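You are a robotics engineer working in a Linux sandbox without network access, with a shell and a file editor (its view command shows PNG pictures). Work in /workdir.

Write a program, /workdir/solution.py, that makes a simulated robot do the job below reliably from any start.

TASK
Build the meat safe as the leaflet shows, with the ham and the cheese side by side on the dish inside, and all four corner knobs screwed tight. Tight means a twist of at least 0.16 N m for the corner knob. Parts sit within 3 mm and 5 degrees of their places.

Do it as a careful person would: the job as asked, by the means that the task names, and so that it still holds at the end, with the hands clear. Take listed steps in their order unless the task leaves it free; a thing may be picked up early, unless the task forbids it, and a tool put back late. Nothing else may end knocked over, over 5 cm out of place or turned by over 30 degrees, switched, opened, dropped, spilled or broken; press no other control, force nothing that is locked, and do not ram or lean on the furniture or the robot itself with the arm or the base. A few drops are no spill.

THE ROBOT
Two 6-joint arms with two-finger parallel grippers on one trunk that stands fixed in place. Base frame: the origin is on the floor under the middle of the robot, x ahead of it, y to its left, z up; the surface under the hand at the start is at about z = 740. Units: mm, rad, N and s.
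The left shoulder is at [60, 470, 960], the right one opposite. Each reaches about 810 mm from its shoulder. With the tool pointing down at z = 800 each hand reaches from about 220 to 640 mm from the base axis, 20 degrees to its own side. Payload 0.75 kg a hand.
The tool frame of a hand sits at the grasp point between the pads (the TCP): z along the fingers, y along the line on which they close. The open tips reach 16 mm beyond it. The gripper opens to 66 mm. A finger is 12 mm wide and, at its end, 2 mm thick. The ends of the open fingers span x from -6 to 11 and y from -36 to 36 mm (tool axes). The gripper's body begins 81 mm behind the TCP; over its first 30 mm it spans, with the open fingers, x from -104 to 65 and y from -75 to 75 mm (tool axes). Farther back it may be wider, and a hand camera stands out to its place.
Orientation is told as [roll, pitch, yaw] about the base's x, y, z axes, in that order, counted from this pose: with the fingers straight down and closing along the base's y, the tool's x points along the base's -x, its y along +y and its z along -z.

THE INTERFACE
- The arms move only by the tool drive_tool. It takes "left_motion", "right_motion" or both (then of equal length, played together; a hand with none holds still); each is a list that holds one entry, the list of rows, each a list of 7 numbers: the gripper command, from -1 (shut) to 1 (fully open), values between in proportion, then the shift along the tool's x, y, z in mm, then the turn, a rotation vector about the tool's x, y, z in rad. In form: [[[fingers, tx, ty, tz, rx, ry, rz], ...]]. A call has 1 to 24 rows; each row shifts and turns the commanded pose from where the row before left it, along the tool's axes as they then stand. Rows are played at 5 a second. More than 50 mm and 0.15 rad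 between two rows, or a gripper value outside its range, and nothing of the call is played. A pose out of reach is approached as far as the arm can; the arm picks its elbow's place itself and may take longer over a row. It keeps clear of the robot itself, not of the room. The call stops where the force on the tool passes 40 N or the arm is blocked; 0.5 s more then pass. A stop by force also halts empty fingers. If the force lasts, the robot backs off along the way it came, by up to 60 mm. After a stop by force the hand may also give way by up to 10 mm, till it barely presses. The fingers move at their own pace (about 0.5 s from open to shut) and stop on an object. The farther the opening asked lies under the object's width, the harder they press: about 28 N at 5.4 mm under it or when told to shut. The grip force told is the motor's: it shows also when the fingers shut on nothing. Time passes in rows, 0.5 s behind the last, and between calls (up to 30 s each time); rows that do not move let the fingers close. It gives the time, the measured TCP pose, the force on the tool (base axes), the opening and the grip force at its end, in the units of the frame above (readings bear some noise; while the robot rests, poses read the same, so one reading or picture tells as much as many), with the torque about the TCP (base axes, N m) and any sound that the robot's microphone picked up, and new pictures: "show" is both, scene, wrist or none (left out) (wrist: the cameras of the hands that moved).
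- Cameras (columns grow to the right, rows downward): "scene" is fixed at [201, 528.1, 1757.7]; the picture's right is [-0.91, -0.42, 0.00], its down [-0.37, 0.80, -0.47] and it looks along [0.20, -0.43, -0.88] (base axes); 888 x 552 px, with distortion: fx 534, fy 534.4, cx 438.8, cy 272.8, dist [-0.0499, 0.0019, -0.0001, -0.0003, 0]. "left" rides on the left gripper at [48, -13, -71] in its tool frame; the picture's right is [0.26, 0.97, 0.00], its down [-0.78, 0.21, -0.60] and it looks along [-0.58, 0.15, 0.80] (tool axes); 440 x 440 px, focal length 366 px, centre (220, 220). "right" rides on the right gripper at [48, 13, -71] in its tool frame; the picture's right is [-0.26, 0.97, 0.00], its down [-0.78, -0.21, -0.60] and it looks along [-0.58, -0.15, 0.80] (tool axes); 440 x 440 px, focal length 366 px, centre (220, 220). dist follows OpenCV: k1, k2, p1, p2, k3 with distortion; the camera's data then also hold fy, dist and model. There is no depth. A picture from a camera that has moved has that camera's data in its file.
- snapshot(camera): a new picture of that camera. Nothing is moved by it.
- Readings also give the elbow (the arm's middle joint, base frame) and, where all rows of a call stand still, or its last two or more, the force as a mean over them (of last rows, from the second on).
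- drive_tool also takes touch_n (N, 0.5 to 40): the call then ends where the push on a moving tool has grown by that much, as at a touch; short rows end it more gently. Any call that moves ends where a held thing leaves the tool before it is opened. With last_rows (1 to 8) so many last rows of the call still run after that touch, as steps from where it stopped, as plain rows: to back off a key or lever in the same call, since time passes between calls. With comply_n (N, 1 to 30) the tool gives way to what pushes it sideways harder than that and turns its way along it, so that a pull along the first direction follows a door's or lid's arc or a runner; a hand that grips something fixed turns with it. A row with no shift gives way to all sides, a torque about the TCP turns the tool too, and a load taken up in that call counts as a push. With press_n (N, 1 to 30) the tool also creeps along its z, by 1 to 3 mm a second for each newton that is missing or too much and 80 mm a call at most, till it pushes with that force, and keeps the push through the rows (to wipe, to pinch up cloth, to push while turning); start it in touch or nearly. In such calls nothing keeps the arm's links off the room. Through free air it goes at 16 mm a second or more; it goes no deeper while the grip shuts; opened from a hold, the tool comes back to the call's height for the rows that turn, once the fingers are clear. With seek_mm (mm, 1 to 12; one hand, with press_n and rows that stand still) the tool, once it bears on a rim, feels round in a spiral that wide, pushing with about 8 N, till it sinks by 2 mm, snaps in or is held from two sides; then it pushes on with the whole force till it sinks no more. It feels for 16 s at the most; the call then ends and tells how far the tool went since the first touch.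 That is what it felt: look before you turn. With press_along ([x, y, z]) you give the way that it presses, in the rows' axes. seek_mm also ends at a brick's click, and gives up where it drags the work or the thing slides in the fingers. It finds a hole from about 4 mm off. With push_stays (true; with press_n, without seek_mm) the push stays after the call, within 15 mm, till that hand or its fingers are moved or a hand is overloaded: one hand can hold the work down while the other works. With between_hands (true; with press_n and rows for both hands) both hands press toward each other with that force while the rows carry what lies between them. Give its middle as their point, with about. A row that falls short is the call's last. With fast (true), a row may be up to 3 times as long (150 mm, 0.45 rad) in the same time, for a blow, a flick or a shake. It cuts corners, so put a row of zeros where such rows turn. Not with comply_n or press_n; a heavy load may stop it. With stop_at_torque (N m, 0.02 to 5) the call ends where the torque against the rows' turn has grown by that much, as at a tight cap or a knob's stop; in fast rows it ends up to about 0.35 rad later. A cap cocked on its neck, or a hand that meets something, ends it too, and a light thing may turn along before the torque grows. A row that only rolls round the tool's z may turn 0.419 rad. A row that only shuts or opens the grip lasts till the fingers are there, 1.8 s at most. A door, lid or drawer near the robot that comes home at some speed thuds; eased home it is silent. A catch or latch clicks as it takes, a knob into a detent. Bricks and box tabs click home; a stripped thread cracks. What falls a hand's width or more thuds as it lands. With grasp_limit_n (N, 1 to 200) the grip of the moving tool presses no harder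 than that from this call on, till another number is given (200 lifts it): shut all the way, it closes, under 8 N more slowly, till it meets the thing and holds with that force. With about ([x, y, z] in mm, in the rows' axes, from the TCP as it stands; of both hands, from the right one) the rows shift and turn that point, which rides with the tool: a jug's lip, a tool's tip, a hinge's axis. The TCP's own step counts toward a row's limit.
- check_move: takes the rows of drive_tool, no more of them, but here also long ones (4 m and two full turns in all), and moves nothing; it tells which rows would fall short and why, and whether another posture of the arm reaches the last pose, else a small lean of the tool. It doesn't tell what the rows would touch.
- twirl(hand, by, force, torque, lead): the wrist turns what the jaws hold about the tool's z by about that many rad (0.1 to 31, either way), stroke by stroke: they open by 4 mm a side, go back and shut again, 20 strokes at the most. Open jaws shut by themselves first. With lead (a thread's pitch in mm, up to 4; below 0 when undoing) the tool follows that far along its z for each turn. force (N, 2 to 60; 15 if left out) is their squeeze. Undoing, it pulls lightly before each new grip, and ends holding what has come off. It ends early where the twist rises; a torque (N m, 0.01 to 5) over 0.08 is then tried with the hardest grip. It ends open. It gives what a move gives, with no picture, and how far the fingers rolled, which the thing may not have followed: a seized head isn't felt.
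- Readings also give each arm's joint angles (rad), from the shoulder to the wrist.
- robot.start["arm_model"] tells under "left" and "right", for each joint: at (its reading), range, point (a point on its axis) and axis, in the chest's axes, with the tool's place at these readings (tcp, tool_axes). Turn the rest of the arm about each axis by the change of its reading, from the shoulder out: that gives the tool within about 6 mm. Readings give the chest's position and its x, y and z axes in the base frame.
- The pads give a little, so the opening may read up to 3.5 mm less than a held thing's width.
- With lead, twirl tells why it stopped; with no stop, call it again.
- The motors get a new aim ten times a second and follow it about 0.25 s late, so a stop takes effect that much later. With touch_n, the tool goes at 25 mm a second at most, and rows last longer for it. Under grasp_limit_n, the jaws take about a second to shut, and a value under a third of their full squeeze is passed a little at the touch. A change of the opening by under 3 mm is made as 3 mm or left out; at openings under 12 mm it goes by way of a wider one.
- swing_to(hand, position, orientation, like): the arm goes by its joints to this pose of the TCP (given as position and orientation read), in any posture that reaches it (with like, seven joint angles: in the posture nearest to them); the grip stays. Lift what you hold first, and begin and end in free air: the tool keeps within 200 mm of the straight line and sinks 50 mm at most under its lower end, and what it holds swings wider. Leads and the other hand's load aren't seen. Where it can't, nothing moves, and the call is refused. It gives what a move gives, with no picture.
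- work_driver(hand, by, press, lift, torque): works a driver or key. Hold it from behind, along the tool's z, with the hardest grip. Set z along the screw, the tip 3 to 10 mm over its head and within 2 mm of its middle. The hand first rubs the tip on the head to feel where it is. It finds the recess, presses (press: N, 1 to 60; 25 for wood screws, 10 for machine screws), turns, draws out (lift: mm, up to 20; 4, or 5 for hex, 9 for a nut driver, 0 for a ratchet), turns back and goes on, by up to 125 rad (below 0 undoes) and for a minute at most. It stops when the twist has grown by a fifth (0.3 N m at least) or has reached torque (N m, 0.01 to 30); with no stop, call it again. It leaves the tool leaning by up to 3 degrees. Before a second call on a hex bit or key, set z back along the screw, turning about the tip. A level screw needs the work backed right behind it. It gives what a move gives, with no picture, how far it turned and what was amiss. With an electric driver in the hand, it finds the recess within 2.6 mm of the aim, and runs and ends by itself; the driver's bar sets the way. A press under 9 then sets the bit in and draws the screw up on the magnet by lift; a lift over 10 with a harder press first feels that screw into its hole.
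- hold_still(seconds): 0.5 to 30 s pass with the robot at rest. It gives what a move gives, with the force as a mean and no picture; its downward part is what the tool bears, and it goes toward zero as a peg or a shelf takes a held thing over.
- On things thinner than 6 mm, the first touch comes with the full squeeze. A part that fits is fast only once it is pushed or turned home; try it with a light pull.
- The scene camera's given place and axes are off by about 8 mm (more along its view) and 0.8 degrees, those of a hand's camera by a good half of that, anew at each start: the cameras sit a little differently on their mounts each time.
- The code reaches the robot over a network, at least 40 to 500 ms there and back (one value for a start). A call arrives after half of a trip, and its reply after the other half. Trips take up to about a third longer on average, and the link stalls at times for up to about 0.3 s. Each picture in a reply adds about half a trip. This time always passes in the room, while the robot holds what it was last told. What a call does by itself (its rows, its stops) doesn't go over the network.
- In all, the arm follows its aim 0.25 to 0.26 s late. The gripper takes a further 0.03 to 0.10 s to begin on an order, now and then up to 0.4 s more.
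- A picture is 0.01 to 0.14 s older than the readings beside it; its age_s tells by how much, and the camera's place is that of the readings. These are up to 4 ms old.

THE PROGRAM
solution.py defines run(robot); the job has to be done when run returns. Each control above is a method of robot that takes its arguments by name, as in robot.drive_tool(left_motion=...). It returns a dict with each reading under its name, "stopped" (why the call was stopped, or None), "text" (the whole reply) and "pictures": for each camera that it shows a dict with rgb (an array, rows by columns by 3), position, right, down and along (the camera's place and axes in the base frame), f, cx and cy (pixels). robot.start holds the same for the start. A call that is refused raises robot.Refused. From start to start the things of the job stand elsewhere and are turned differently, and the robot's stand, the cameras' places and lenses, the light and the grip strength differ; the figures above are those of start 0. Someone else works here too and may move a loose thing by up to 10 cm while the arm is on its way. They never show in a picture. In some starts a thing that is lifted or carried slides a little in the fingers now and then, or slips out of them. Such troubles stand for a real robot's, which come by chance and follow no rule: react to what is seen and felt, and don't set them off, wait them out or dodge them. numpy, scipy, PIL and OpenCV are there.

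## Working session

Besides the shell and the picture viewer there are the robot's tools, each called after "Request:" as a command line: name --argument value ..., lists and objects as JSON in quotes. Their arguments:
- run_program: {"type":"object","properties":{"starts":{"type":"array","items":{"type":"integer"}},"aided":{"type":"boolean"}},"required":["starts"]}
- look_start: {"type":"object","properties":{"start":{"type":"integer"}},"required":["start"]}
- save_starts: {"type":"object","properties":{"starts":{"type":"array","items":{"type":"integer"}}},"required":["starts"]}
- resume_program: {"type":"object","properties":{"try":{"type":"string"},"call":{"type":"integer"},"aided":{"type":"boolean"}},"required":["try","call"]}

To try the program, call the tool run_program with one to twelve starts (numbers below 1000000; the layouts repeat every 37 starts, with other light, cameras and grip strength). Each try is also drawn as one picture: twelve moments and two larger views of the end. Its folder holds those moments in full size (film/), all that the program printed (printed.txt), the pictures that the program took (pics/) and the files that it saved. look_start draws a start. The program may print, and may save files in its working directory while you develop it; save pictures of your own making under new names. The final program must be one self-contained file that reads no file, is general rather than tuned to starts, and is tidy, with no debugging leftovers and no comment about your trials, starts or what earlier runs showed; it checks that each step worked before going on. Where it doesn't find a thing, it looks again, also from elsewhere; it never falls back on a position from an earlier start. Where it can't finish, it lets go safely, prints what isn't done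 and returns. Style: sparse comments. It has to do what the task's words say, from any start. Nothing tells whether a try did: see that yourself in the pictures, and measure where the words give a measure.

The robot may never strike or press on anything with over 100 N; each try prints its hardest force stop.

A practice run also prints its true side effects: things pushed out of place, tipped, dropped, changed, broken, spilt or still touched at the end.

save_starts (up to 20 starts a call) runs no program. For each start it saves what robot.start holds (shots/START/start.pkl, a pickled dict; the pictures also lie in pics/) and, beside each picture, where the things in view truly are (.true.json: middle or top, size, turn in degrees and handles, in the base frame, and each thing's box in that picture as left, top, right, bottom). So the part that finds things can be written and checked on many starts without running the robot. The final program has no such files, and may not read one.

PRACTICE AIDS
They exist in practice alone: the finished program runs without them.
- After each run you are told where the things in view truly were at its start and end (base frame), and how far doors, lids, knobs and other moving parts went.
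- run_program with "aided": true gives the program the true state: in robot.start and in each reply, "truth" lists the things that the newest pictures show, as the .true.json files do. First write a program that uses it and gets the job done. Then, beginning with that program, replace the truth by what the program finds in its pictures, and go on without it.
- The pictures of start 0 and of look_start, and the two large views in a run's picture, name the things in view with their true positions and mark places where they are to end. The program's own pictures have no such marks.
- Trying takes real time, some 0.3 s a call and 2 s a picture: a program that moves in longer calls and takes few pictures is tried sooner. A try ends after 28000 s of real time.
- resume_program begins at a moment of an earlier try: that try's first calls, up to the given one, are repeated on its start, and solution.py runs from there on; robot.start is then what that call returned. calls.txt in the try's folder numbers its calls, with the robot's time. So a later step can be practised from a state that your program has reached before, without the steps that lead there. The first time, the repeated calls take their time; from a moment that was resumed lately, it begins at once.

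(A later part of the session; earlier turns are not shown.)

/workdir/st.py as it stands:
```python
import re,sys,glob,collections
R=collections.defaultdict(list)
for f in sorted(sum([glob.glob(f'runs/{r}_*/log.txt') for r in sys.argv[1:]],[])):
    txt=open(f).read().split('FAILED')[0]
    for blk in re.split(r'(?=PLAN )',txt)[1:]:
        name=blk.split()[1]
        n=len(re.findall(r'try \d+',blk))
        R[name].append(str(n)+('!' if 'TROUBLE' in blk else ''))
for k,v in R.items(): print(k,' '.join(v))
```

```bash
cd /workdir && cat src/80_handle.py
```

```text
# ---------------------------------------------------------------- taking and putting

def heights(thing, goal):
    """How high the corners of the thing's foot are above their places."""
    return (apply(thing.T, thing.shape.tips) - apply(goal, thing.shape.tips))[:, 2]


def misfit(thing, goal):
    """How far the thing's foot is from its place: across, upward (mm) and by its turn (rad)."""
    off = untwist(inv(goal) @ thing.T)
    turn = lean_of(inv(goal) @ thing.T) if thing.shape.round else norm(off[3:])
    return norm(off[:2]), heights(thing, goal).max(), turn


class Hands(Bench):
    """Takes parts, passes them from hand to hand and sets them in place."""

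    def reach(self, arm, T):
        q = arm.joints(T, -0.02)
        if q is None:
            raise Again(f"the {arm.side} arm cannot reach {T[:3, 3].round()}")
        return q

    def go(self, arm, T):
        """Brings the tool to T, with the idle hand out of its way."""
        other, q = self.other(arm), self.reach(arm, T)
        if not other.held and (gap(arm.body(q), other.body(), 110) < 110 or self.route(arm, q) is None):
            self.park(other)
        self.travel(arm, q)

    def creep(self, arm, T, step=4.0, free=True):
        """Comes to T in short closed-loop steps."""
        start = arm.tool()
        count = int(norm(untwist(inv(start) @ T) * (1, 1, 1, 100, 100, 100)) / step) + 1
        for k in range(1, count + 1):
            arm.follow([self.reach(arm, blend(start, T, k / count))], free=free)

    def refind(self, thing, views):
        """Refines the place of a thing that stands free, if the newest view still shows it there."""
        before, sigma = thing.T, (3, 3, 0.7, 0, 0, 0.004 if thing.on and thing in self.posts else 0.04)
        if thing in self.panels:  # Seen edge-on, a panel shows only where its plane lies.
            sigma = (0.6, 3, 0.3, 0, 0, 0.02)
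        free = lambda: [Freedom([thing], sigma, flat(*before[:3, 3], yaw_of(before)))]
        share = fit(views[-1:], free(), self.world, WIDE)[0]
        gone, thing.T = share < 0.42 and thing.shown >= 12, before
        note(f'   refind {thing.name} {[v.index for v in views]} share {share:.2f} of {thing.shown}', end=' ')
        if gone:
            raise Again(f"the {thing.name} is not where it was", thing)
        fit(views, free(), self.world, WIDE)
        note('moved', deg(inv(before) @ thing.T))

    def study(self, views, thing, sigma, frame, starts, seat=None):
        """Fits the thing from several starts, together with its seat's support; gives the share of its edges found."""
        group = [t for t in self.group(seat.support) if t is not thing] if seat and seat.support else []
        riders = [t for t in group[1:] if t not in self.posts + [self.frame]]
        first, best = {t: t.T for t in [thing] + group}, (-1.0, None)
        for start in starts:
            for t in first:
                t.T = first[t]
            thing.T = frame @ twist(start) @ inv(frame) @ thing.T
            freedoms = [Freedom([thing], sigma, frame)]
            if group:
                freedoms += [resting(group, 1.5, 0.01, height=0.1)]
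                freedoms += [Freedom([post], (0.4, 0.4, 0.1, 0.003, 0.003, 0.015)) for post in seat.guides]
            share = fit(views, freedoms, self.world, WIDE, FAIR if seat else STEADY, riders)[0]
            if share > best[0] + 0.02:
                best = share, {t: t.T for t in first}
            if share > 0.82:
                break
        found, shown = sum(t.found for t in group), sum(t.shown for t in group)
        there = shown < 60 or found > 0.3 * shown
        for t, T in (best[1] if best[0] > 0.4 and there else first).items():
            t.T = T
        note(f'   study {thing.name} {[v.index for v in views]} share {best[0]:.2f} of {thing.shown} moved', deg(inv(frame) @ thing.T @ inv(first[thing]) @ frame), *[f'{t.name} {t.found}/{t.shown} {deg(inv(first[t]) @ t.T)[[0, 1, 5]]}' for t in group[:1] + list(seat.guides if seat else [])])
        if not there:
            raise Again(f"the {seat.support.name} is not where it was", seat.support)
        return best[0]

    def measure(self, arm, views, seat=None):
        """Finds how the held thing lies in the fingers, in which it may have slid and swung."""
        thing = arm.held
        sigma = np.array([4, 1.2, 4, 0.025, 0.06, 0.025]) * np.repeat([1, thing.shape.wobble], 3) + np.repeat([0, thing.doubt], 3)
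        slides = [(x, 0, z, 0, turn, 0) for x, z, turn in ((0, 0, 0), (0, 4, 0), (0, 0, 0.05), (0, 0, -0.05), (4, 0, 0), (-4, 0, 0),
                                                          (0, 8, 0), (0, -4, 0), (0, 0, 0.12), (0, 0, -0.12))]
        share = self.study(views, thing, sigma, arm.tool(), [s for s in slides if abs(s[4]) <= 2 * sigma[4]], seat)
        if share < 0.62 and len(views) > 1:
            swings = np.arange(-20, 21) * 0.035 * (thing.shape.wobble == 1)
            motions = scan(views, [thing], arm.tool() @ pose(R=rot_x(np.pi / 2)), 18, np.unique(swings), 3, 6)
            slides = [untwist(inv(arm.tool()) @ motion @ arm.tool()) for motion in [np.eye(4)] + motions]
            share = self.study(views, thing, sigma, arm.tool(), slides, seat)
        thing.grip = inv(arm.tool()) @ thing.T
        return share

    def take_hold(self, arm, thing, grasp):
        """Shuts the fingers on the thing, which squares itself to the pads as far as friction lets it."""
        shape = thing.shape
        arm.jaws(0, shape.force, rest=10 if shape.force < 8 else 6)
        note(f'   shut {arm.width:.1f} miss', deg(inv(thing.T @ grasp.entry) @ arm.tool()))
        if not max(shape.width - 4.5, 1.2) < arm.width < shape.width + 3 + 70 * grasp.doubt:
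            arm.jaws(shape.opening)
            arm.move(behind(arm.tool()), step=12)
            raise Again(f"the {thing.name} was not between the fingers", thing)
        off = untwist(inv(thing.T @ grasp.entry) @ arm.tool()) * (1, 0, 1, 0, 1, 0)
        thing.grip, thing.doubt, thing.on = inv(grasp.pose @ twist(off)), grasp.doubt, None
        arm.held = thing

    def pick(self, arm, thing, grasp):
        """Takes the thing up; where the grasp is a poor one, only draws it nearer if that helps."""
        arm.opening = thing.shape.opening
        self.go(arm, behind(thing.T @ grasp.entry))
        views = []
        for back in (34, 13):
            views.append(self.look(arm))
            self.refind(thing, views)
            arm.move(behind(thing.T @ grasp.entry, back), step=8)
        self.refind(thing, views + [self.look(arm)])
        thing.origin = Seat(thing.on, inv(thing.on.T) @ thing.T if thing.on else thing.T, TENON * (thing in self.posts + self.panels and bool(thing.on)))
        self.creep(arm, thing.T @ grasp.entry)
        self.take_hold(arm, thing, grasp)
        start, stood = arm.tool(), thing.origin.goal()
        end = drag_plan(self, arm, stood) if grasp.doubt and not thing.origin.support else None
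        if end is not None:
            note('   DRAG', show(stood), show(end))
            arm.move(end @ inv(stood) @ start, step=5, free=False)
            self.let_go(arm)
            thing.T = end
            return self.locate(thing)
        arm.move(raised(start, 16), step=4, free=False)
        arm.move(raised(start, thing.shape.rise), step=8)
        if thing not in self.panels:
            self.measure(arm, [self.look(arm)])

    def sweep_in(self, thing):
        """Sweeps a thing that lies out of reach nearer with an edge of the top frame."""
        arm, frame = self.nearest_arm(thing.T[:3, 3]), self.frame
        plan = sweep_plan(self, arm, frame, thing)
        if plan is None:
            raise Failed(f"the {thing.name} is out of reach")
        grasp, way, end = plan
        note('SWEEP IN', grasp.pose[:3, 3], 'tilt', np.arccos(-grasp.pose[2, 2]), show(way[0]), show(way[-1]), show(end))
        if not arm.held:
            self.pick(arm, frame, grasp)
        tool = lambda T: T @ inv(frame.grip)
        self.go(arm, tool(raised(way[0], 45)))
        self.measure(arm, [self.look(arm)])
        self.creep(arm, tool(way[0]), 8)
        thing.T = end
        arm.move(*map(tool, [*way[1:], way[-2], raised(way[-2], 45)]), step=6, free=False)
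        self.install([frame], [frame.origin])
        self.locate(thing)

    def hand_over(self, plan):
        giver, taker, thing, second = plan.arm, self.other(plan.arm), plan.thing, plan.second.pose
        self.go(giver, plan.meeting @ inv(thing.grip))
        views = self.observe([taker], np.vstack([apply(thing.T, thing.shape.tips), *[surface([thing])] * 4]), 300, 0.5, 2)
        self.measure(giver, views)
        taker.opening = thing.shape.opening
        self.travel(taker, self.reach(taker, behind(thing.T @ second)))
        self.measure(giver, views + [self.look(taker)])
        taker.move(behind(thing.T @ second, 30), step=10)
        taker.move(behind(thing.T @ second, 12), step=6)
        self.creep(taker, thing.T @ second)
        self.take_hold(taker, thing, plan.second)
        giver.held = None
        giver.jaws(thing.shape.opening, rest=4)
        giver.move(behind(giver.tool()), step=8, free=False)

    def lower(self, arm, goal, height, free=False):
        """One step to height above goal; gives how far above that the held thing stays, and its worst miss across."""
        thing = arm.held
        arm.follow([self.reach(arm, raised(goal, height) @ inv(thing.grip))], free=free)
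        miss = apply(thing.T, thing.shape.tips) - apply(goal, thing.shape.tips)
        note(f'{height:.0f}:{miss[:, 2].mean() - height:+.1f}({norm(miss[:, :2], axis=1).max():.1f})', end=' ')
        return miss[:, 2].mean() - height, norm(miss[:, :2], axis=1).max()

    def line_up(self, arm, goal, depth):
        """Brings the held thing to just above its fit; False if something is in the way."""
        arm.move(raised(goal, max(depth + 9, heights(arm.held, goal).min())) @ inv(arm.held.grip), step=8)
        for _ in range(4):
            if self.lower(arm, goal, depth + 9, free=True)[0] > -3:
                break
        blocked = 0
        for step in range(9):
            short, across = self.lower(arm, goal, depth + max(4, 6 - step), free=not blocked)
            blocked = (blocked + 1) * (short > 2.5)
            if blocked == 3 or step and across < 0.75 + 0.1 * step:
                break
        return blocked < 3

    def enter(self, arm, seat, goal):
        """Starts the held thing into its fit. One that catches by an end swings in the fingers unfelt, so long fits get a look."""
        depth = seat.depth
        if not any(height + self.lower(arm, goal, height)[0] < depth - 2 for height in (depth - 3.5, depth - 4.5)):
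            return False
        if depth > 20:
            self.lower(arm, goal, depth - 8)
            self.measure(arm, [self.look(self.other(arm)), self.look(arm)], seat)
            note('   entered', heights(arm.held, goal) - depth, end=' ')
            return heights(arm.held, goal).max() < depth - 2.5
        return True

    def insert(self, arm, seat, goal):
        """Lowers the held thing into its fit; False where it comes to a stop short of its place."""
        if not self.line_up(arm, goal, seat.depth) or seat.depth and not self.enter(arm, seat, goal):
            note(arm.force)
            return False
        height = min(seat.depth - 3.5, heights(arm.held, goal).mean()) if seat.depth else 4
        while True:
            height = max(-2, height - np.clip(height / 4, 4, 12))
            short, across = self.lower(arm, goal, height)
            if short > 7 or across > 7 or height + short < 0.8 or height == -2:
                note(arm.force)
                return height + short < (2.8 if seat.depth else 4.5)

    def slide_in(self, arm, goal, depth):
        """For a shallow recess: dips a corner by the hand into it and draws that corner against the walls."""
        grip = inv(arm.held.grip)[:2, 3]
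        corner = np.where(np.abs(grip) > 12, np.sign(grip), self.rng.choice((-1, 1)))
        way = lambda far: goal @ pose((*far * corner, 0))
        if not self.line_up(arm, way(-2.2), depth):
            return False
        for far in np.arange(-2.2, 8.5, 1.3):
            self.lower(arm, way(far), 0)
            if (apply(inv(goal), arm.held.T[:3, 3])[:2] * corner).min() > 0.4:
                break
        note(arm.force)
        return True

    def let_go(self, arm):
        thing, arm.held = arm.held, None
        arm.jaws(thing.shape.width + 10, rest=4)
        start = arm.tool()
        arm.move(behind(start, 20), step=5, free=False)
        arm.move(behind(start), step=14)

    def sits(self, thing, seat, views):
        """Whether the views show the thing in its seat. A deep fit leaves it little play, so that is tried first."""
        believed, tight = thing.T, 0.0
        if seat.depth and not seat.shallow:
            thing.T = seat.goal()
            tight = self.study(views, thing, (0.7, 0.7, 0.3, 0.003, 0.003, 0.015), thing.T, [np.zeros(6)], seat)
            believed, thing.T = thing.T, believed
        share = self.study(views, thing, np.array([2, 2, 2, 0.025, 0.025, 0.03]) * np.repeat([1, thing.shape.wobble], 3), thing.T, [np.zeros(6)], seat)
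        if tight > max(share - 0.06, 0.4):
            thing.T, share = believed, tight
        across, up, turn = misfit(thing, seat.goal())
        note(f'   sits? across {across:.1f} up {up:.1f} turn {57 * turn:.1f}')
        play = 4 if seat.depth else 2.3 if len(self.free_arms()) == 2 else 1.9
        return share > 0.4 and across < play and up < seat.height_limit and turn < rad(4)

    def lift(self, arm, height):
        """Raises the tool by height, or as far as the arm reaches."""
        goals = (raised(arm.tool(), z) for z in np.arange(height, 0, -4))
        for goal in itertools.islice((T for T in goals if arm.line(arm.q, T, 5)), 1):
            arm.move(goal, step=5, free=False)

    def put(self, arm, seat):
        """Sets the held thing into the seat while the other hand watches, and lets go once it is seen to sit."""
        thing, other, tips = arm.held, self.other(arm), arm.held.shape.tips
        aside = np.zeros(3)
        if seat.depth == POST_HEIGHT:  # A panel waits beside its line, clear of the studs.
            aside = 24 * seat.goal()[:3, 1] * np.sign(seat.goal()[:3, 1] @ (arm.shoulder - seat.goal()[:3, 3]))
        hover = lambda: shifted(seat.goal(), aside + (seat.depth + HOVER) * UP) @ inv(thing.grip)
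        self.go(arm, hover())
        last = seat.goal() @ inv(thing.grip)
        arm.reserved = np.concatenate([arm.body(self.reach(arm, T), thing.shape.opening) for T in (last, behind(last))])
        watched, unsure = [], False
        for attempt in range(12):
            if attempt % 4 == 0 or unsure:
                points = np.vstack([apply(thing.T, tips), apply(raised(seat.goal(), seat.depth + 1), tips)])
                watched = self.observe([other], points, 170 + 0.6 * np.ptp(points, axis=0).max(), 0.6, 2, watched[-1:])
            else:
                watched = [self.look(other)]
            unsure = self.measure(arm, watched + [self.look(arm)], seat) < 0.4 and thing.shown > 40
            search = rot_z(2.4 * attempt)[:, 0] * (attempt % 2) * min(0.25 * (attempt - 1), 1.6)
            note('   try', attempt, end=' ')
            if unsure:
                continue
            if aside.any():
                arm.move(hover(), step=8)
            if seat.shallow:
                if self.slide_in(arm, seat.goal(), seat.depth):
                    break
            elif self.insert(arm, seat, shifted(seat.goal(), search)):
                down = self.sits(thing, seat, [self.look(other), self.look(arm)])
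                thing.grip = inv(arm.tool()) @ thing.T
                if down:
                    break
            self.lift(arm, max(8, seat.depth + 12 - heights(thing, seat.goal()).min()))
            if aside.any() and heights(thing, seat.goal()).mean() > seat.depth:
                arm.move(shifted(arm.tool(), aside), step=8, free=False)
        else:
            thing.balks += 1
            raise (Again if thing.balks < 4 else Failed)(f"the {thing.name} does not go in")
        self.let_go(arm)
        arm.reserved, thing.on = boxes(), seat.support
        views = [self.look(arm), self.look(other)]
        if seat.shallow:
            views += self.observe(self.arms, apply(raised(thing.T, 18), tips), 260, 0.55, 2, views)
        return self.sits(thing, seat, views)

    def withdraw(self, arm):
        """Brings a hand back into free air after a trouble, with its load if it still has it."""
        arm.reserved = boxes()
        self.call("hold_still", seconds=0.5)
        if arm.held and arm.width < max(arm.held.shape.width - 5, 1.2):
            thing, arm.held = arm.held, None
            thing.T = thing.shape.on_table(*thing.T[:2, 3], yaw_of(thing.T))
        arm.sync()
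        for way in (raised(arm.tool(), 25), behind(arm.tool(), 40))[::1 if arm.held else -1]:
            if gap(arm.body(), self.obstacles(arm)) < 12 and arm.line(arm.q, way, 8):
                arm.move(way, step=8, free=False)
                break

    def locate(self, thing):
        """Searches for a thing that is not where it was, together with what it stands on or bears."""
        group = self.group(thing.on or thing)
        turns, step = [0] if thing.shape.round else rad(np.arange(-60, 61, 6)), 4 if thing in self.knobs else 6
        if len(group) > 1:
            seen = group if group[0] is not self.base else [self.frame] if self.frame in group else [self.base]
            views = self.find(seen, np.mean([t.T[:2, 3] for t in seen], axis=0), 130, rad(np.arange(-30, 31, 5)), 6, 340,
                              riders=[t for t in group if t not in seen])
            with suppress(Failed):
                return thing in seen + [self.base] or self.find([thing], thing.T[:2, 3], 25, turns, step, 250, views)
        thing.on, spot = None, thing.T[:2, 3]
        try:
            views = self.find([thing], spot, 130, turns, step, 340, matcher=match_fallen)
        except Failed:
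            views = self.find([thing], spot, 330, turns, step, 430, matcher=match_fallen)
        if thing.shape.lies:
            close = self.observe(self.free_arms(), surface([thing]), 240 if thing in self.posts else 170, 0.9, 2)
            match_fallen(close or views, [thing], thing.T[:2, 3], 30, turns, 3, self.world)
            if thing in self.posts:
                self.orient(thing, close + views)
            other_way = thing.T @ pose(KNOB_HEIGHT * UP, rot_y(np.pi))
            if thing in self.knobs and hole_shows(close + views, other_way) > hole_shows(close + views, thing.T):
                thing.T = other_way
        note('   located', thing.name, show(thing.T))

    def clearings(self, thing, lying=False):
        """Free places on the table between the thing and the nearer shoulder, to stand it on or to lay it crosswise."""
        shape, places = thing.shape, []
        ahead, others = self.nearest_arm(thing.T[:3, 3]).heading(thing.T[:3, 3]), self.scenery(thing)[2:]
        for far, aside in [(0, 0), *itertools.product((55, 110, 170), (0, 0.7, -0.7, 1.7, -1.7))]:
            x, y = thing.T[:2, 3] - far * rot_z(ahead + aside)[:2, 0]
            if lying:
                places += [shape.on_table(x, y, ahead + turn, SIDEWAYS) @ flat(0, 0, 0, roll) for turn in QUARTERS[1::2]
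                           for roll in (ALL_ROUND if shape.round else QUARTERS)]
            elif thing not in self.posts + self.panels:
                places += [shape.on_table(x, y, yaw) for yaw in ALL_ROUND[::2]]
        on_table = lambda T: T[0, 3] > self.base.T[0, 3] - 40 and self.span[0] < T[1, 3] < self.span[1]
        return [Seat(None, T) for T in places if on_table(T) and gap(moved(T, shape.solid), others) > 15]

    def plans(self, things, seats, stopovers, handover):
        """Plans for the next move of one of the things, the more direct first."""
        thing = things[0]
        holders = [arm for arm in self.arms if arm.held is thing]
        yield choose(self, things, seats, stopovers + [thing.origin] * len(holders), handover)
        if lean_of(thing.T) > 1 and not holders:
            yield choose(self, [thing], stopovers + self.clearings(thing))
            yield choose(self, [thing], self.clearings(thing, lying=True))
        yield choose(self, [thing], seats, self.clearings(thing))
        if holders and handover:
            yield regrasp_plan(self, holders[0])
        if holders:
            yield choose(self, [thing], [thing.origin], handover=handover)

    def recover(self, thing):
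        for arm in self.arms:
            self.withdraw(arm)
        if all(arm.held is not thing for arm in self.arms):
            self.locate(thing)

    def carry_out(self, plan):
        """Whether the thing has come to the plan's seat. After a grasp of doubtful outcome the rest is planned anew."""
        arm = plan.arm
        note('PLAN', plan.thing.name, plan.arm.side, round(plan.cost, 1), 'tilt', round(57 * np.arccos(-plan.grasp.pose[2, 2])), plan.grasp.pose[:3, 3], 'lean' * (not np.allclose(plan.grasp.pose, plan.grasp.pose if plan.grasp.entry is None else plan.grasp.entry)), 'handover' if plan.second else '', 'to', plan.seat and show(plan.seat.place), 'call', CALLS[0])
        if not arm.held:
            self.pick(arm, plan.thing, plan.grasp)
            if plan.grasp.doubt:
                return False
        if plan.second:
            self.hand_over(plan)
            arm = self.other(arm)
        return bool(plan.seat) and self.put(arm, plan.seat)

    def install(self, things, seats, stopovers=list, handover=False, fetch=None):
        """Brings one of the things to one of the seats, and tells which; fetch helps where it is out of reach."""
        lost = None
        for _ in range(16):
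            try:
                if lost:
                    self.recover(lost)
                thing, lost = things[0], None
                plan = next((p for p in self.plans(things, seats, stopovers(), handover) if p.arm), None)
                if plan:
                    things = [plan.thing]
                    if self.carry_out(plan) and plan.seat in seats:
                        return plan.thing
                elif fetch and len(self.free_arms()) == 2 and not thing.on:
                    fetch(thing)
                else:
                    raise Failed(f"the {thing.name} is out of reach")
            except Again as trouble:
                note('TROUBLE', trouble)
                lost = trouble.lost or lost or things[0]
        raise Failed(f"the {things[0].name} is not in its place")

    def set_down(self, arm):
        """Lowers the held thing till it rests on whatever is below, and lets go."""
        row = [-1.0, *map(float, -10 * arm.tool()[2, :3]), 0, 0, 0]
        self.call("drive_tool", **{arm.side + "_motion": [[row] * 24]}, touch_n=12)
        arm.lose_sync()
        self.let_go(arm)

    def clear(self):
        """Puts back what the hands still hold, and takes them out of the way."""
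        for arm in self.arms:
            with suppress(Failed):
                self.withdraw(arm)
                if arm.held:
                    self.install([arm.held], [arm.held.origin], handover=True)
        for arm in self.arms:
            with suppress(Failed):
                if arm.held:
                    self.set_down(arm)
                self.park(arm)
```

```bash
cd /workdir && cat src/75_plan.py src/60_rig.py
```

```text
# ---------------------------------------------------------------- choosing grasps

DETOUR_COST = 3.0
HOVER = 18.0
Plan = collections.namedtuple("Plan", "cost thing arm grasp seat second meeting", defaults=[None] * 6)


class Seat:
    """A place on a support, with a fit that begins depth above it. It follows the posts that guide the part, if any."""

    def __init__(self, support, place, depth=0.0, guides=()):
        self.support, self.place, self.depth, self.guides = support, place, depth, guides
        self.shallow = 0 < depth < 5
        self.height_limit = min(depth * 0.43, 2.4) if depth else 4.5

    def goal(self):
        T = self.support.T if self.support else np.eye(4)
        if self.guides:
            tops = apply(inv(T), [apply(post.T, (0, 0, POST_HEIGHT)) for post in self.guides])[:, :2]
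            homes = CORNERS[norm(tops[:, None] - CORNERS, axis=2).argmin(1)]
            turn = np.angle(np.vdot((homes - homes.mean(0)) @ (1, 1j), (tops - tops.mean(0)) @ (1, 1j)))
            T = T @ flat(*tops.mean(0), 0, turn) @ flat(*-homes.mean(0), 0)
        return T @ self.place


def behind(tool, distance=60.0):
    """The tool drawn back in the plane of its fingers, but never much less steeply than 60 degrees."""
    tilt = np.arctan2(tool[2, 0], -tool[2, 2])
    return tool @ pose(rot_y(np.clip(tilt, -0.55, 0.55) - tilt) @ (0, 0, -distance))


def strain(arm, shape, tool, rise, opening, obstacles):
    """How awkward it is to come to this grasp from behind and to raise it; infinite where it can't be done."""
    cost, postures = 0.0, []
    for T in (raised(tool, rise), tool, behind(tool)):
        postures.append(arm.joints(T, 0.06))
        if postures[-1] is None or np.abs(postures[-1] - postures[0]).max() > 1.1:
            return np.inf
    for q, width in zip(postures, (shape.width, opening, opening)):
        body = arm.body(q, width)
        room = gap(body[:6], obstacles, 25)
        tips = gap(body[6:], obstacles, 8) if room >= 5 else -np.inf
        if tips < -2:
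            return np.inf
        limits = np.minimum(q - LOW, HIGH - q)[2:]
        cost = max(cost, (25 - room) / 15 + (8 - tips) / 10 + 10 * (tips < 0.3) + 2 * np.clip(0.45 - limits, 0, 1).sum())
    return cost


def taking(arm, shape, T, obstacles, limit=15.0):
    """The cost of the easiest grasp on a part at T."""
    for grasp in (g for g in shape.grasps if g.cost < limit):
        limit = min(limit, grasp.cost + strain(arm, shape, T @ grasp.entry, shape.rise, shape.opening, obstacles))
    return limit


def hands_apart(shape, first, second):
    if norm(first[:3, 3] - second[:3, 3]) < 30 or first[:3, 2] @ second[:3, 2] > 0.8:
        return False
    body = np.concatenate([GRIPPER, fingers(shape.opening)])
    return all(gap(moved(a, body), moved(b, body), 6) > 5
               for a, b in ((first, second), (behind(first), second), (first, behind(second))))


def meeting_place(shape, giver, first, taker, second, obstacles):
    """Where in mid-air a part can change hands, and at what cost."""
    best = np.inf, None
    for x, y, z, yaw in itertools.product((340, 400, 280), (0, 70, -70), (880, 950), ALL_ROUND):
        T, cost = flat(x, y, z, yaw), abs(y) / 200 + abs(x - 340) / 200 + (z - 880) / 200
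        q = giver.joints(T @ first, 0.2) if cost < best[0] else None
        p = taker.joints(T @ second, 0.2) if q is not None else None
        if p is not None and gap(moved(T, shape.solid), obstacles) > ROOM:
            if gap(giver.body(q)[:1], taker.body(p)) > 30 and gap(giver.body(q), taker.body(p)[:1]) > 30:
                cost += sum(strain(arm, shape, T @ G, 0, shape.opening, obstacles) for arm, G in ((giver, first), (taker, second)))
                best = min(best, (cost, T), key=lambda b: b[0])
    return best


def best_plan(rig, thing, seats, limit=np.inf, handover=False):
    """The easiest way to bring the thing to one of the seats, by one hand or from hand to hand."""
    shape, obstacles = thing.shape, rig.scenery(thing)
    best, picks, goals = Plan(limit), [], {seat: seat.goal() for seat in seats}
    options = [(arm, Grasp(0.0, inv(thing.grip))) for arm in rig.arms if arm.held is thing] or \
              [(arm, grasp) for grasp in shape.grasps for arm in rig.free_arms()]

    def placing(arm, grasp, seat):
        return strain(arm, shape, goals[seat] @ grasp.pose, seat.depth + HOVER, shape.width + 8, obstacles)

    for arm, grasp in options:
        cost = grasp.cost
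        if cost < best.cost and arm.held is not thing:
            cost += strain(arm, shape, thing.T @ grasp.entry, shape.rise, shape.opening, obstacles)
        if cost < best.cost:
            picks.append((cost, arm, grasp))
            plans = [Plan(cost + placing(arm, grasp, seat), thing, arm, grasp, seat) for seat in seats]
            best = min([best] + plans, key=lambda p: p.cost)
    if not handover or not picks:
        return best
    spare = best.cost - DETOUR_COST - min(p[0] for p in picks)
    places = [(grasp.cost + placing(arm, grasp, seat), arm, grasp, seat) for grasp in shape.grasps if grasp.cost < spare
              for arm in rig.free_arms() if any(p[1] is not arm for p in picks) for seat in seats]
    pairs = [Plan(a + b + DETOUR_COST, thing, giver, first, seat, second) for a, giver, first in picks
             for b, taker, second, seat in places if taker is not giver and a + b + DETOUR_COST < best.cost]
    pairs = (p for p in sorted(pairs, key=lambda p: p.cost) if p.cost < best.cost and hands_apart(shape, p.grasp.pose, p.second.pose))
    for pair in itertools.islice(pairs, 25):
        cost, T = meeting_place(shape, pair.arm, pair.grasp.pose, rig.other(pair.arm), pair.second.pose, obstacles)
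        best = min(best, pair._replace(cost=pair.cost + cost / 2, meeting=T), key=lambda p: p.cost)
    return best


def choose(rig, things, seats, stopovers=(), handover=False):
    """The best plan for any of the things; it may end at a stopover from where the rest is easy."""
    best = Plan(np.inf)
    for thing in things:
        best = min(best, best_plan(rig, thing, seats, best.cost, handover), key=lambda p: p.cost)
    for stop, thing in itertools.product(stopovers, things):
        if best.cost > DETOUR_COST:
            first = best_plan(rig, thing, [stop], best.cost - DETOUR_COST)
            if first.arm:
                ghost = Thing(thing.name, thing.shape, stop.goal())
                rig.world[rig.world.index(thing)] = ghost
                holders = [(arm, arm.held) for arm in rig.arms]
                first.arm.held = None
                rest = best_plan(rig, ghost, seats, best.cost - DETOUR_COST - first.cost)
                rig.world[rig.world.index(ghost)] = thing
                for arm, held in holders:
                    arm.held = held
                if rest.arm:
                    best = first._replace(cost=first.cost + rest.cost + DETOUR_COST)
    return best


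def sweeps(rig, arm, board, thing):
    """Ways to sweep the thing toward the arm with the far end of a long edge of the board: the board's poses, and the thing's last."""
    others = np.concatenate([rig.keep_out, solid(t for t in rig.world if t not in (thing, board))])
    turns = ALL_ROUND if thing.shape.round else QUARTERS
    for turn, side, bend, pitch in itertools.product(turns, (1, -1), (0, 0.02, 0.04, 0.06, 0.09, 0.12), (0.05, 0.2, 0.33)):
        facing, step = flat(0, 0, 0, turn), flat(0, -10 * side, 0, -bend * side)
        if -0.3 < side * wrap(arm.heading(thing.T[:3, 3]) - yaw_of(thing.T) - turn) < 0.8:
            half = thing.shape.solid[0, int(turn % np.pi < 1), 4]
            hold = pose((17, side * half, 12), rot_y(pitch)) @ flat(-115, side * 90, BOARD)
            path = [thing.T @ facing @ inv(step)]
            while len(path) < 17 and len(path) * bend < 1.1 and gap(moved(path[-1] @ hold, board.shape.solid), others, 7) > 6 \
                    and (len(path) < 4 or gap(moved(path[-1] @ inv(facing), thing.shape.solid), rig.scenery(thing)[2:], 9) > 8):
                path.append(path[-1] @ step)
            for count, spin in itertools.product(range(len(path) - 1, 4, -3), QUARTERS[::2]):
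                yield [T @ hold @ flat(0, 0, 0, spin) for T in path[:count]], path[count - 1] @ inv(facing)


def sweep_plan(rig, arm, board, thing):
    """The sweep after which the thing is easiest to take: the grasp on the board, its poses and the thing's last; or None."""
    shape, obstacles, best = board.shape, rig.scenery(board, thing), (np.inf, None)
    distance = lambda T: norm((T[:3, 3] - arm.shoulder)[:2])
    picks = [(0.0, Grasp(0.0, inv(board.grip)))] if arm.held else \
        [(2 * g.cost + strain(arm, shape, board.T @ g.pose, shape.rise, shape.opening, rig.scenery(board)), g) for g in shape.grasps]
    for way, end in sorted(sweeps(rig, arm, board, thing), key=lambda sweep: distance(sweep[1])):
        rest = 3 * taking(arm, thing.shape, end, obstacles) + distance(end) / 20
        for cost, grasp in picks:
            cost += rest
            for T in (way[0], way[len(way) // 2], way[-1]):
                cost += strain(arm, shape, T @ grasp.pose, 50, shape.width, obstacles) if cost < best[0] else 0
            if cost < best[0] and distance(end) < distance(thing.T) - 10 and arm.line(arm.joints(way[0] @ grasp.pose), way[-1] @ grasp.pose, 10):
                best = cost, (grasp, way, end)
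    return best[1]


def drag_plan(rig, arm, start):
    """Where to draw the poorly held thing from start, over the table, for a much better grasp; or None."""
    shape, obstacles, grip = arm.held.shape, rig.scenery(arm.held), inv(arm.tool()) @ start
    room = lambda q: gap(arm.body(q, load=moved(grip, shape.solid)), obstacles[1:], 8)
    best = taking(arm, shape, start, obstacles) - 1.5, None
    for far, aside, turn in itertools.product((85, 60, 40, 25), (0, 0.4, -0.4, 0.8, -0.8), (0, 0.3, -0.3, 0.55, -0.55)):
        end = shifted(start, -far * rot_z(arm.heading(start[:3, 3]) + aside)[:, 0]) @ flat(0, 0, 0, turn)
        way = arm.line(arm.q, end @ inv(grip), 15)
        if way and min(map(room, way)) > room(arm.q) - 1:
            best = min(best, (taking(arm, shape, end, obstacles, best[0]) + abs(turn), end), key=lambda b: b[0])
    return best[1]


def regrasp_plan(rig, arm):
    """A way to pass the held thing to the other hand, however that one comes to hold it."""
    thing, first = arm.held, inv(arm.held.grip)
    for second in (g for g in thing.shape.grasps if hands_apart(thing.shape, first, g.pose)):
        cost, T = meeting_place(thing.shape, arm, first, rig.other(arm), second.pose, rig.scenery(thing))
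        if T is not None:
            return Plan(cost, thing, arm, Grasp(0.0, first), None, second, T)
    return Plan(np.inf)


# ---------------------------------------------------------------- moving about and looking

FURNITURE = boxes(((-400, -1500, 500), (1500, 1500, TABLE)), ((-400, -250, 500), (110, 250, 1800)))
ROOM = 22.0


class Rig:
    """Both arms among the things on the table."""

    def __init__(self, robot):
        self.robot = robot
        self.left, self.right = self.arms = [Arm(self, side) for side in ("left", "right")]
        self.world = []
        self.keep_out = boxes()
        self.rng = np.random.default_rng(0)

    def call(self, control, **arguments):
        try:
            reply = getattr(self.robot, control)(**arguments)
        except self.robot.Refused as refusal:
            raise Again(f"{control} was refused: {refusal}") from None
        for arm in self.arms:
            if arm.side + "_position" in reply:
                arm.read(reply)
                if arm.held:
                    arm.held.T = arm.tool() @ arm.held.grip
        return reply

    def other(self, arm):
        return self.right if arm is self.left else self.left

    def nearest_arm(self, point):
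        return min(self.arms, key=lambda arm: norm(arm.shoulder - point))

    def look(self, arm):
        for _ in range(3):
            before = arm.tool()
            picture = self.call("snapshot", camera=arm.side)["pictures"][arm.side]
            if norm(untwist(inv(before) @ arm.tool()) * (1, 1, 1, 200, 200, 200)) < 0.5:
                break
        return View(picture, arm)

    def scenery(self, *skip):
        return np.concatenate([FURNITURE, self.keep_out, solid(t for t in self.world if t not in skip)])

    def obstacles(self, arm, *skip):
        return np.concatenate([self.scenery(arm.held, *skip), self.other(arm).body(), self.other(arm).reserved])

    def route(self, arm, goal, least=ROOM):
        """Joint angles, row by row, of a free way to the joint angles goal; None if none is found."""
        obstacles = self.obstacles(arm)
        load = moved(arm.held.grip, arm.held.shape.solid) if arm.held else None
        ends = [(arm.tool(q)[:3, 3], gap(arm.body(q, load=load), obstacles)) for q in (arm.q, goal)]

        def leg(a, b, wanted):
            length = np.abs(b - a) @ (450, 500, 450, 170, 220, 90) + 1e-6
            way, t, room = [], 0.0, gap(arm.body(a, load=load), obstacles)
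            while t < 1:
                t = min(1.0, t + min(np.clip(room, 14, 36 if arm.held else 55) / length, 0.13 / (np.abs(b - a).max() + 1e-6)))
                way.append(a + (b - a) * t)
                room = gap(arm.body(way[-1], load=load), obstacles)
                here = arm.tool(way[-1])[:3, 3]
                if room < min([wanted] + [start - 1 + 0.15 * max(0, norm(here - place) - 25) for place, start in ends]):
                    return None
            return way

        def above(q, height):
            found = arm.joints(raised(arm.tool(q), height))
            return q - (0, height / 500, 0, 0, 0, 0) if found is None else found

        def detours():
            yield []
            for height in (50, 100, 170):
                yield from ([above(arm.q, height)], [above(goal, height)], [above(arm.q, height), above(goal, height)])
            for _ in range(100):
                vias = [above(arm.q + (goal - arm.q) * t, self.rng.uniform(0, 200)) for t in np.sort(self.rng.random(2))]
                yield [np.clip(q + self.rng.normal(size=6) * (0.2, 0.2, 0.15, 0.2, 0.2, 0.3), LOW, HIGH) for q in vias]

        for wanted in (ROOM, least):
            for vias in detours():
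                way = [arm.q]
                for stop in vias + [goal]:
                    part = leg(way[-1], stop, wanted)
                    if part is None:
                        break
                    way += part
                else:
                    return way[1:]
            if wanted == least:
                return None

    def travel(self, arm, goal, rest=1):
        way = self.route(arm, goal, ROOM / 2)
        if way is None:
            raise Again(f"the {arm.side} arm finds no free way")
        arm.sync()
        arm.follow(way, rest)

    def park(self, arm):
        side = np.sign(arm.shoulder[1])
        goal = arm.joints(hand((290, 430 * side, 1090), -0.2 * side))
        if np.abs(goal - arm.q).max() > 0.1:
            self.travel(arm, goal, rest=0)

    def viewpoints(self, arms, points, distance, slope, taken):
        """Arms and joint angles from which the points show, seen at about this slope and unlike the views taken."""
        target, options = points.mean(0), []
        seen = np.array([(v.T[:3, 3] - target) / norm(v.T[:3, 3] - target) for v in taken]).reshape(-1, 3)
        for arm, far, yaw, tilt, roll in itertools.product(arms, (1, 1.3, 1.7, 2.2, 2.8), np.arange(16) * np.pi / 8,
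                                                           (-0.6, -0.3, 0, 0.25, 0.5, 0.75), (-0.45, 0, 0.45)):
            T = aimed(arm, target, distance * far, yaw, tilt, roll)
            q = arm.joints(T, 0.1)
            if q is not None:
                eye = apply(T, arm.mount[:3, 3])
                sight = (eye - target) / norm(eye - target)
                alike = np.clip(np.abs(seen @ sight).max(initial=0) - 0.6, 0, 1) / 0.4
                cost = 2 * (far - 1) + 2 * abs(np.arcsin(sight[2]) - slope) + 3 * alike ** 2 + 0.2 * np.abs(q - arm.q).sum()
                options.append((cost, arm, q, eye))
        options.sort(key=lambda o: o[0])
        covers = {arm: np.concatenate([opaque(self.world), self.other(arm).body()]) for arm in arms}
        obstacles = {arm: self.obstacles(arm) for arm in arms}
        ranked = []
        for cost, arm, q, eye in options:
            if len(ranked) >= 4 and cost > ranked[3][0]:
                break
            if gap(arm.body(q, OPEN), obstacles[arm]) > ROOM + 3:
                ranked.append((cost + 6 * hidden(points, eye, covers[arm]).mean(), arm, q))
                ranked.sort(key=lambda o: o[0])
        return [(arm, q) for _, arm, q in ranked[:4]]

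    def observe(self, arms, points, distance, slope=1.0, count=1, taken=()):
        """Takes count pictures of the points from different sides."""
        views = []
        for _ in range(count):
            for arm, q in self.viewpoints(arms, np.atleast_2d(points), distance, slope, list(taken) + views):
                way = self.route(arm, q)
                if way:
                    arm.sync()
                    arm.opening = OPEN
                    arm.follow(way, rest=1)
                    views.append(self.look(arm))
                    break
        return views
```

```bash
cd /workdir && python3 st.py 048; python3 st.py 047; cat src/70_survey.py
```

```text
dish 1 1 1 0! 1 1 1 1 1 1 1 1 1 1 1 1
ham 0 3! 0! 1 1 1 2 0 2 1 0 0 1 1 1 0 1 1 0 1 0 1 1 0 1
cheese 1 1 1 0! 1 2 1 1 1 1 1 1 2 2 5
post 1 1 5 1 8 3 1 1 2 1 1 1 1 1 1 4 1 2 2 2 5 1 1 1 1 1 4 1 1 1 1 1 1 1 1 2 2 1 1 1 3 2 1 1 1 1 2 1
panel 1 1 5 1 1 1 1 1 7 2 2 1 1 1 2 1 1 1 2 1 1 1 1 1 1 1 1 1 1 1 1 1 1 5 1 1 1 1 1 1 1 1 12 1
top 1 1 1 1 2 1 1 1 1 1 1 1
knob 1 1 0! 1 1 1 1 1 1 1 1 1 1 1 1 1 1 1 2 1 1 1 1 1 1 1 1 1 1 2 1 1 1 1 1 1 1 1 1 1 1 1 1 1 1 1 1 1
lid 1 1 1 1 6 3 1 2 1 1 6! 1 1
dish 1 1 1 1 1 1 1 1 1 1 1 1 1
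ham 1 1 1 0 1 0 1 1 1 1 1 0 2 1 5 1 0 2 1 1 1 0 2 1
cheese 1 1 2 2 1 1 2 3 1 1 1 2 2
post 3 2 4 1 1 1 1 2 1 11 1 1 1 1 1 2 2 1 1 1 1 1 1 1 2 1 3 3 1 1 1 1 1 1 1 1 2 1 2 1 2 2 1 1 2 3 1 1 1 1 1 1
panel 1 2 1 3 1 1 1 1 5 1 10 1 0! 1 1 1 1 1 1 1 2 1 1 5 1 6 2 1 1 1 1 1 1 2 2 7 3 3! 2 0! 1 1 1 1 1 2 1 1
top 1 1 2 1 1 1 2 1 1 1 1 2
knob 2 2 1 1 1 1 1 1 1 2 2 1 1 1 1 1 1 1 1 1 1 1 1 1 1 1 1 1 1 1 1 1 2 1 1 1 1 1 1 1 1 1 1 1 1 1 1 1 1 1 1
lid 3 1 2 6 1 1 6 6 1 1 2


# ---------------------------------------------------------------- finding the parts

def surface(things):
    """A few points just above the things, to aim at."""
    B = solid(things)
    return B[:, :, 3] + np.outer(np.abs(B[:, 2, :3]) * B[:, :, 4] @ np.ones(3) + 2, UP)


def match(views, things, centre, half, yaws, step, world, riders=()):
    """Puts the things, as one body, where the views show them best; gives the share of their edges found there."""
    body = list(things) + list(riders)
    start = [shifted(t.T, np.r_[centre[:2] - np.mean([t.T[:2, 3] for t in things], axis=0), 0]) for t in body]
    middle = pose(np.mean([T[:3, 3] for T in start[:len(things)]], axis=0))
    others = [t for t in world if t not in body]
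    best = 0.0, [t.T for t in body]
    for t, T in zip(body, start):
        t.T = T
    room, taken = solid(body), solid(t for t in others if t is not body[0].on)
    for motion in [m for m in scan(views, things, middle, half, yaws, step, 40) if gap(moved(m, room), taken) > -8][:6]:
        for t, T in zip(body, start):
            t.T = motion @ T
        share = np.mean(fit(views, [resting(body, 10, 0.2, motion @ middle)], others, WIDE, LOOSE, riders)[:len(things)])
        if share > best[0] and gap(solid(body), taken) > -10:
            best = share, [t.T for t in body]
    for t, T in zip(body, best[1]):
        t.T = T
    return best[0]


def match_fallen(views, things, centre, half, yaws, step, world, riders=()):
    """The same for one thing that may have fallen, and fallen over, on the table or on a flat part."""
    thing, tried = things[0], []
    yaw, floors = yaw_of(thing.T), [t for t in world if t.shape.flat and t is not thing and norm(t.T[:2, 3] - centre[:2]) < half + 130]
    for floor, fall in itertools.product([None] + floors, (0, SIDEWAYS)[:1 + thing.shape.lies]):
        spot, span = (floor.T[:2, 3], 115) if floor and half > 115 else (centre[:2], half)
        thing.T = raised(thing.shape.on_table(*spot, yaw * (not fall), fall), floor.T[2, 3] - TABLE if floor else 0)
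        turns = np.arange(0, 2 * np.pi, 0.7 * step / thing.shape.solid[:, :, 4].max()) if fall else yaws
        share = match(views, things, spot, span, turns, step, world, riders)
        if not floor or gap(solid([thing]), solid([floor])) < 4:
            tried.append((share - 0.04 * (fall > 0) - 0.04 * bool(floor), thing.T))
    note('   fallen', np.round([t[0] for t in tried], 2))
    share, thing.T = max(tried, key=lambda t: t[0])
    return share


def hole_shows(views, T):
    """Above zero if the views show a dark hole in the middle of a knob's foot at T, below zero if a plain face."""
    spots, evidence = apply(T, level(np.vstack([circle(0.8, 4), circle(7, 8)]), 0)), 0.0
    for view in views:
        uv, sight = view.project(spots)[0], T[:3, 3] - view.T[:3, 3]
        if sight @ T[:3, 2] > 0.3 * norm(sight) and view.shows(uv).all():
            light = view.light(uv)
            evidence += 0.72 - light[:4].mean() / np.median(light[4:])
    return evidence


def groove_shows(views, T, cover):
    """Above zero if the views show a dark groove in the +x side of a post at T, below zero if a plain face."""
    evidence = 0.0
    for view, z in itertools.product(views, np.arange(20, POST_HEIGHT, 12)):
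        spots, eye = apply(T, [(13.5, y, z) for y in (0, -8.5, 8.5)]), view.T[:3, 3]
        uv = view.project(spots)[0]
        facing = (eye - spots[0]) @ T[:3, 0] > 0.15 * norm(eye - spots[0]) and norm(uv[1] - uv[2]) > 8
        if facing and view.shows(uv).all() and not hidden(spots, eye, np.concatenate([cover, view.blockers])).any():
            light = np.log(view.light(uv) + 10)
            evidence += np.clip(10 * (light[1:].min() - light[0]), 0, 2) - 1
    return evidence


class Bench(Rig):
    """Knows where the parts are."""

    def __init__(self, robot):
        super().__init__(robot)
        post, knob = post_shape(), knob_shape()
        self.base = Thing("base", base_shape(), flat(400, 0, TABLE + BASE_TOP, np.pi / 2))
        self.dish, self.ham, self.cheese = (Thing(name, shape(), flat(0, 0, TABLE)) for name, shape in
                                            (("dish", dish_shape), ("ham", ham_shape), ("cheese", cheese_shape)))
        self.post_rack = Thing("post rack", post_row_shape(), flat(0, 0, TABLE))
        self.posts = [Thing("post", post, flat(x, 0, TABLE + RACK_TOP), self.post_rack) for x in POST_ROW]
        self.panel_rack = Thing("panel rack", rack_shape(55, 94, 25), flat(0, 0, TABLE))
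        self.panels = [Thing("panel", shape, flat(0, y, TABLE + 8), self.panel_rack)
                       for y, shape in zip(PANEL_ROW, [panel_shape(65), panel_shape(90)] * 2)]
        self.frame = Thing("top frame", frame_shape(), flat(0, 0, TABLE + BOARD))
        self.knobs = [Thing("knob", knob, flat(0, 0, TABLE)) for _ in range(4)]
        self.lid = Thing("lid", lid_shape(), flat(0, 0, TABLE + 6))
        self.span = None

    def free_arms(self):
        return [arm for arm in self.arms if not arm.held]

    def group(self, support):
        return [support] + [t for t in self.world if t.on is support]

    def find_base(self):
        self.keep_out = boxes(((150, -900, TABLE), (900, 900, 915)), ((700, -900, TABLE), (900, 900, 1100)))
        for spot in ((400, 0), (400, 150), (400, -150), (500, 0), (300, 0)):
            arm = self.left if spot[1] >= 0 else self.right
            for view in self.observe([arm], (*spot, TABLE + BASE_TOP), 430, 1.3):
                best = 0.75, None
                middle = pose((*spot, TABLE + BASE_TOP))
                for motion in scan([view], [Thing("base", self.base.shape, middle)], middle, 200, rad(np.arange(0, 180, 4)), 8, 6):
                    trial = Thing("base", self.base.shape, motion @ middle)
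                    share = fit([view], [resting([trial], 10, 0.1)], [], WIDE, (15, 15, 15, 0.05, 0.05, 0.05))[0]
                    if share > best[0] and trial.found > 100:
                        best = share, trial.T
                if best[1] is not None:
                    self.base.T = flat(*best[1][:3, 3], np.pi / 2 + wrap(yaw_of(best[1]) - np.pi / 2, np.pi))
                    return
            self.park(arm)
        raise Failed("the base is not to be seen")

    def calibrate(self):
        """The readings are some degrees off: learns by how much from pictures of the base."""
        x, y = self.base.T[:2, 3]
        self.keep_out = boxes(((150, y + 110, TABLE), (900, 900, 915)), ((150, -900, TABLE), (900, 900, 800)),
                              ((x + 300, -900, TABLE), (900, 900, 1050)))
        sightings = []
        for arm in self.arms:
            self.park(self.other(arm))
            for q in calibration_poses(arm, self.base, 10, self.obstacles(arm)):
                self.travel(arm, q, rest=2)
                view = self.look(arm)
                trial = Thing("base", self.base.shape, self.base.T)
                known = sum(s[0] is arm for s in sightings)
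                for motion in scan([view], [trial], trial.T, 90 if known < 3 else 30, rad(np.arange(-12, 13, 3)), 5):
                    seen = sighting(view, Thing("base", trial.shape, motion @ trial.T))
                    if seen:
                        sightings.append(seen)
                        solve_calibration(self.arms, self.base, sightings)
                        break
            if sum(s[0] is arm for s in sightings) < 6:
                raise Failed(f"the {arm.side} camera does not make out the base")
        misses = solve_calibration(self.arms, self.base, sightings)
        solve_calibration(self.arms, self.base, [s for s, miss in zip(sightings, misses) if miss < max(5, 2.5 * np.median(misses))])
        self.world.append(self.base)
        self.misses = misses

    def find(self, things, spot, half, yaws, step, distance, views=None, riders=(), matcher=match):
        """Searches round spot till the things are made out in two pictures, one of which shows all of them."""
        views, start = [] if views is None else views, [t.T for t in [*things, *riders]]
        height, checks = surface(things)[:, 2].mean(), 0
        offsets = [(0, 0), (0, 0), (0, -1), (0, 1), (-1, 0), (1, 0), (0, 0)]
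        while offsets:
            for thing, T in zip([*things, *riders], start):
                thing.T = T
            share = len(views) > 1 and matcher(views[-5:], things, np.array(spot), half, yaws, step, self.world, riders)
            note('   find', things[0].name, len(views), round(share, 2), show(things[0].T))
            if share > 0.6:
                points = np.vstack([apply(t.T, t.shape.seen_from(apply(inv(t.T), views[-1].T[:3, 3]))[:, :3]) for t in things])
                if checks == 2 or any(view.shows(view.project(points)[0]).mean() > 0.97 for view in views[-5:]):
                    self.world += [t for t in things if t not in self.world]
                    return views
                aim, checks = (points.min(0) + points.max(0)) / 2, checks + 1
            else:
                aim = np.r_[np.add(spot, np.multiply(offsets.pop(0), half) * 0.7), height]
            arm = min(self.free_arms(), key=lambda a: norm(a.shoulder - aim))
            if norm(self.other(arm).tool()[:2, 3] - aim[:2]) < 330 and not self.other(arm).held:
                self.park(self.other(arm))
            views += self.observe([arm], aim, distance * (1 + 0.2 * checks), 1.1, taken=views[-1:])
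        for thing, T in zip([*things, *riders], start):
            thing.T = T
        raise Failed(f"the {things[0].name} is not to be seen")

    def survey(self):
        for arm in self.arms:
            arm.swing(arm.joints(hand((290, 430 * np.sign(arm.shoulder[1]), 1090))))
        for left in (2, 1, 0):
            try:
                self.find_base()
                self.calibrate()
                break
            except Failed:
                if not left:
                    raise
        near = lambda x, y: self.base.T[:2, 3] + (x, y)
        turns = lambda whole, step: rad(np.arange(0, whole, step))
        views = self.find([self.frame], near(0, -290), 120, turns(180, 4), 8, 400)[-1:]
        self.find([self.lid], near(280, -410), 190, turns(180, 6), 8, 380)
        views += self.observe([self.right], (*near(100, -420), TABLE), 420, 1.3)
        views += self.observe([self.right], (*near(0, -480), TABLE), 380, 1.1, taken=views[-1:])
        for knob in self.knobs:
            views = self.find([knob], near(50, -440), (250, 200), [0], 4, 380, views)
        views = self.find([self.cheese], near(210, -200), 200, [0], 6, 380)
        self.find([self.ham], near(200, -150), 200, turns(360, 20), 7, 350, views)
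        views = views[-2:] + self.find([self.dish], near(200, 50), 150, turns(180, 6), 8, 350)
        leaflet = Thing("leaflet", leaflet_shape(), flat(0, 0, TABLE))
        self.find([leaflet], near(300, 0), (90, 150), rad(np.arange(-12, 13, 2)), 6, 450, views)
        self.world.remove(leaflet)
        views = self.find([self.post_rack], near(80, 190), (150, 110), turns(180, 4), 5, 300)
        self.post_rack.shape = rack_shape(115, 25, RACK_TOP)
        for post, x in zip(self.posts, POST_ROW):
            post.T = self.post_rack.T @ flat(x, 0, RACK_TOP)
        self.world += self.posts
        self.find(self.panels + [self.panel_rack], near(40, 340), 170, turns(360, 6), 8, 330)
        views += self.observe([self.left], surface(self.posts), 230, 1.0, 2, views)
        for post in self.posts:
            self.orient(post, views)
        fit(views[-4:], [resting(self.group(self.post_rack), 2, 0.02)], self.world, FINE, LOOSE)
        self.span = np.percentile([t.T[1, 3] for t in self.world], (0, 100))
        self.keep_out = moved(leaflet.T @ LEAFLET, boxes(((0, -212, -150), (310, 212, 0))))

    def orient(self, post, views):
        """Finds which way the post's grooves face, with more views where that is in doubt."""
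        cover = solid(t for t in self.world if t is not post)
        for left in (3, 2, 1, 0):
            sides = np.array([groove_shows(views, post.T @ flat(0, 0, 0, a), cover) for a in QUARTERS])
            pairs = sides + np.roll(sides, -1)
            note('orient', np.round(sides, 1))
            if np.diff(np.sort(pairs))[-1] > 8 or not left:
                break
            views += self.observe(self.free_arms(), apply(post.T, level(circle(16, 4), 80)), 220, 0.7, taken=views[-2:])
        post.T = post.T @ flat(0, 0, 0, QUARTERS[pairs.argmax()])
```

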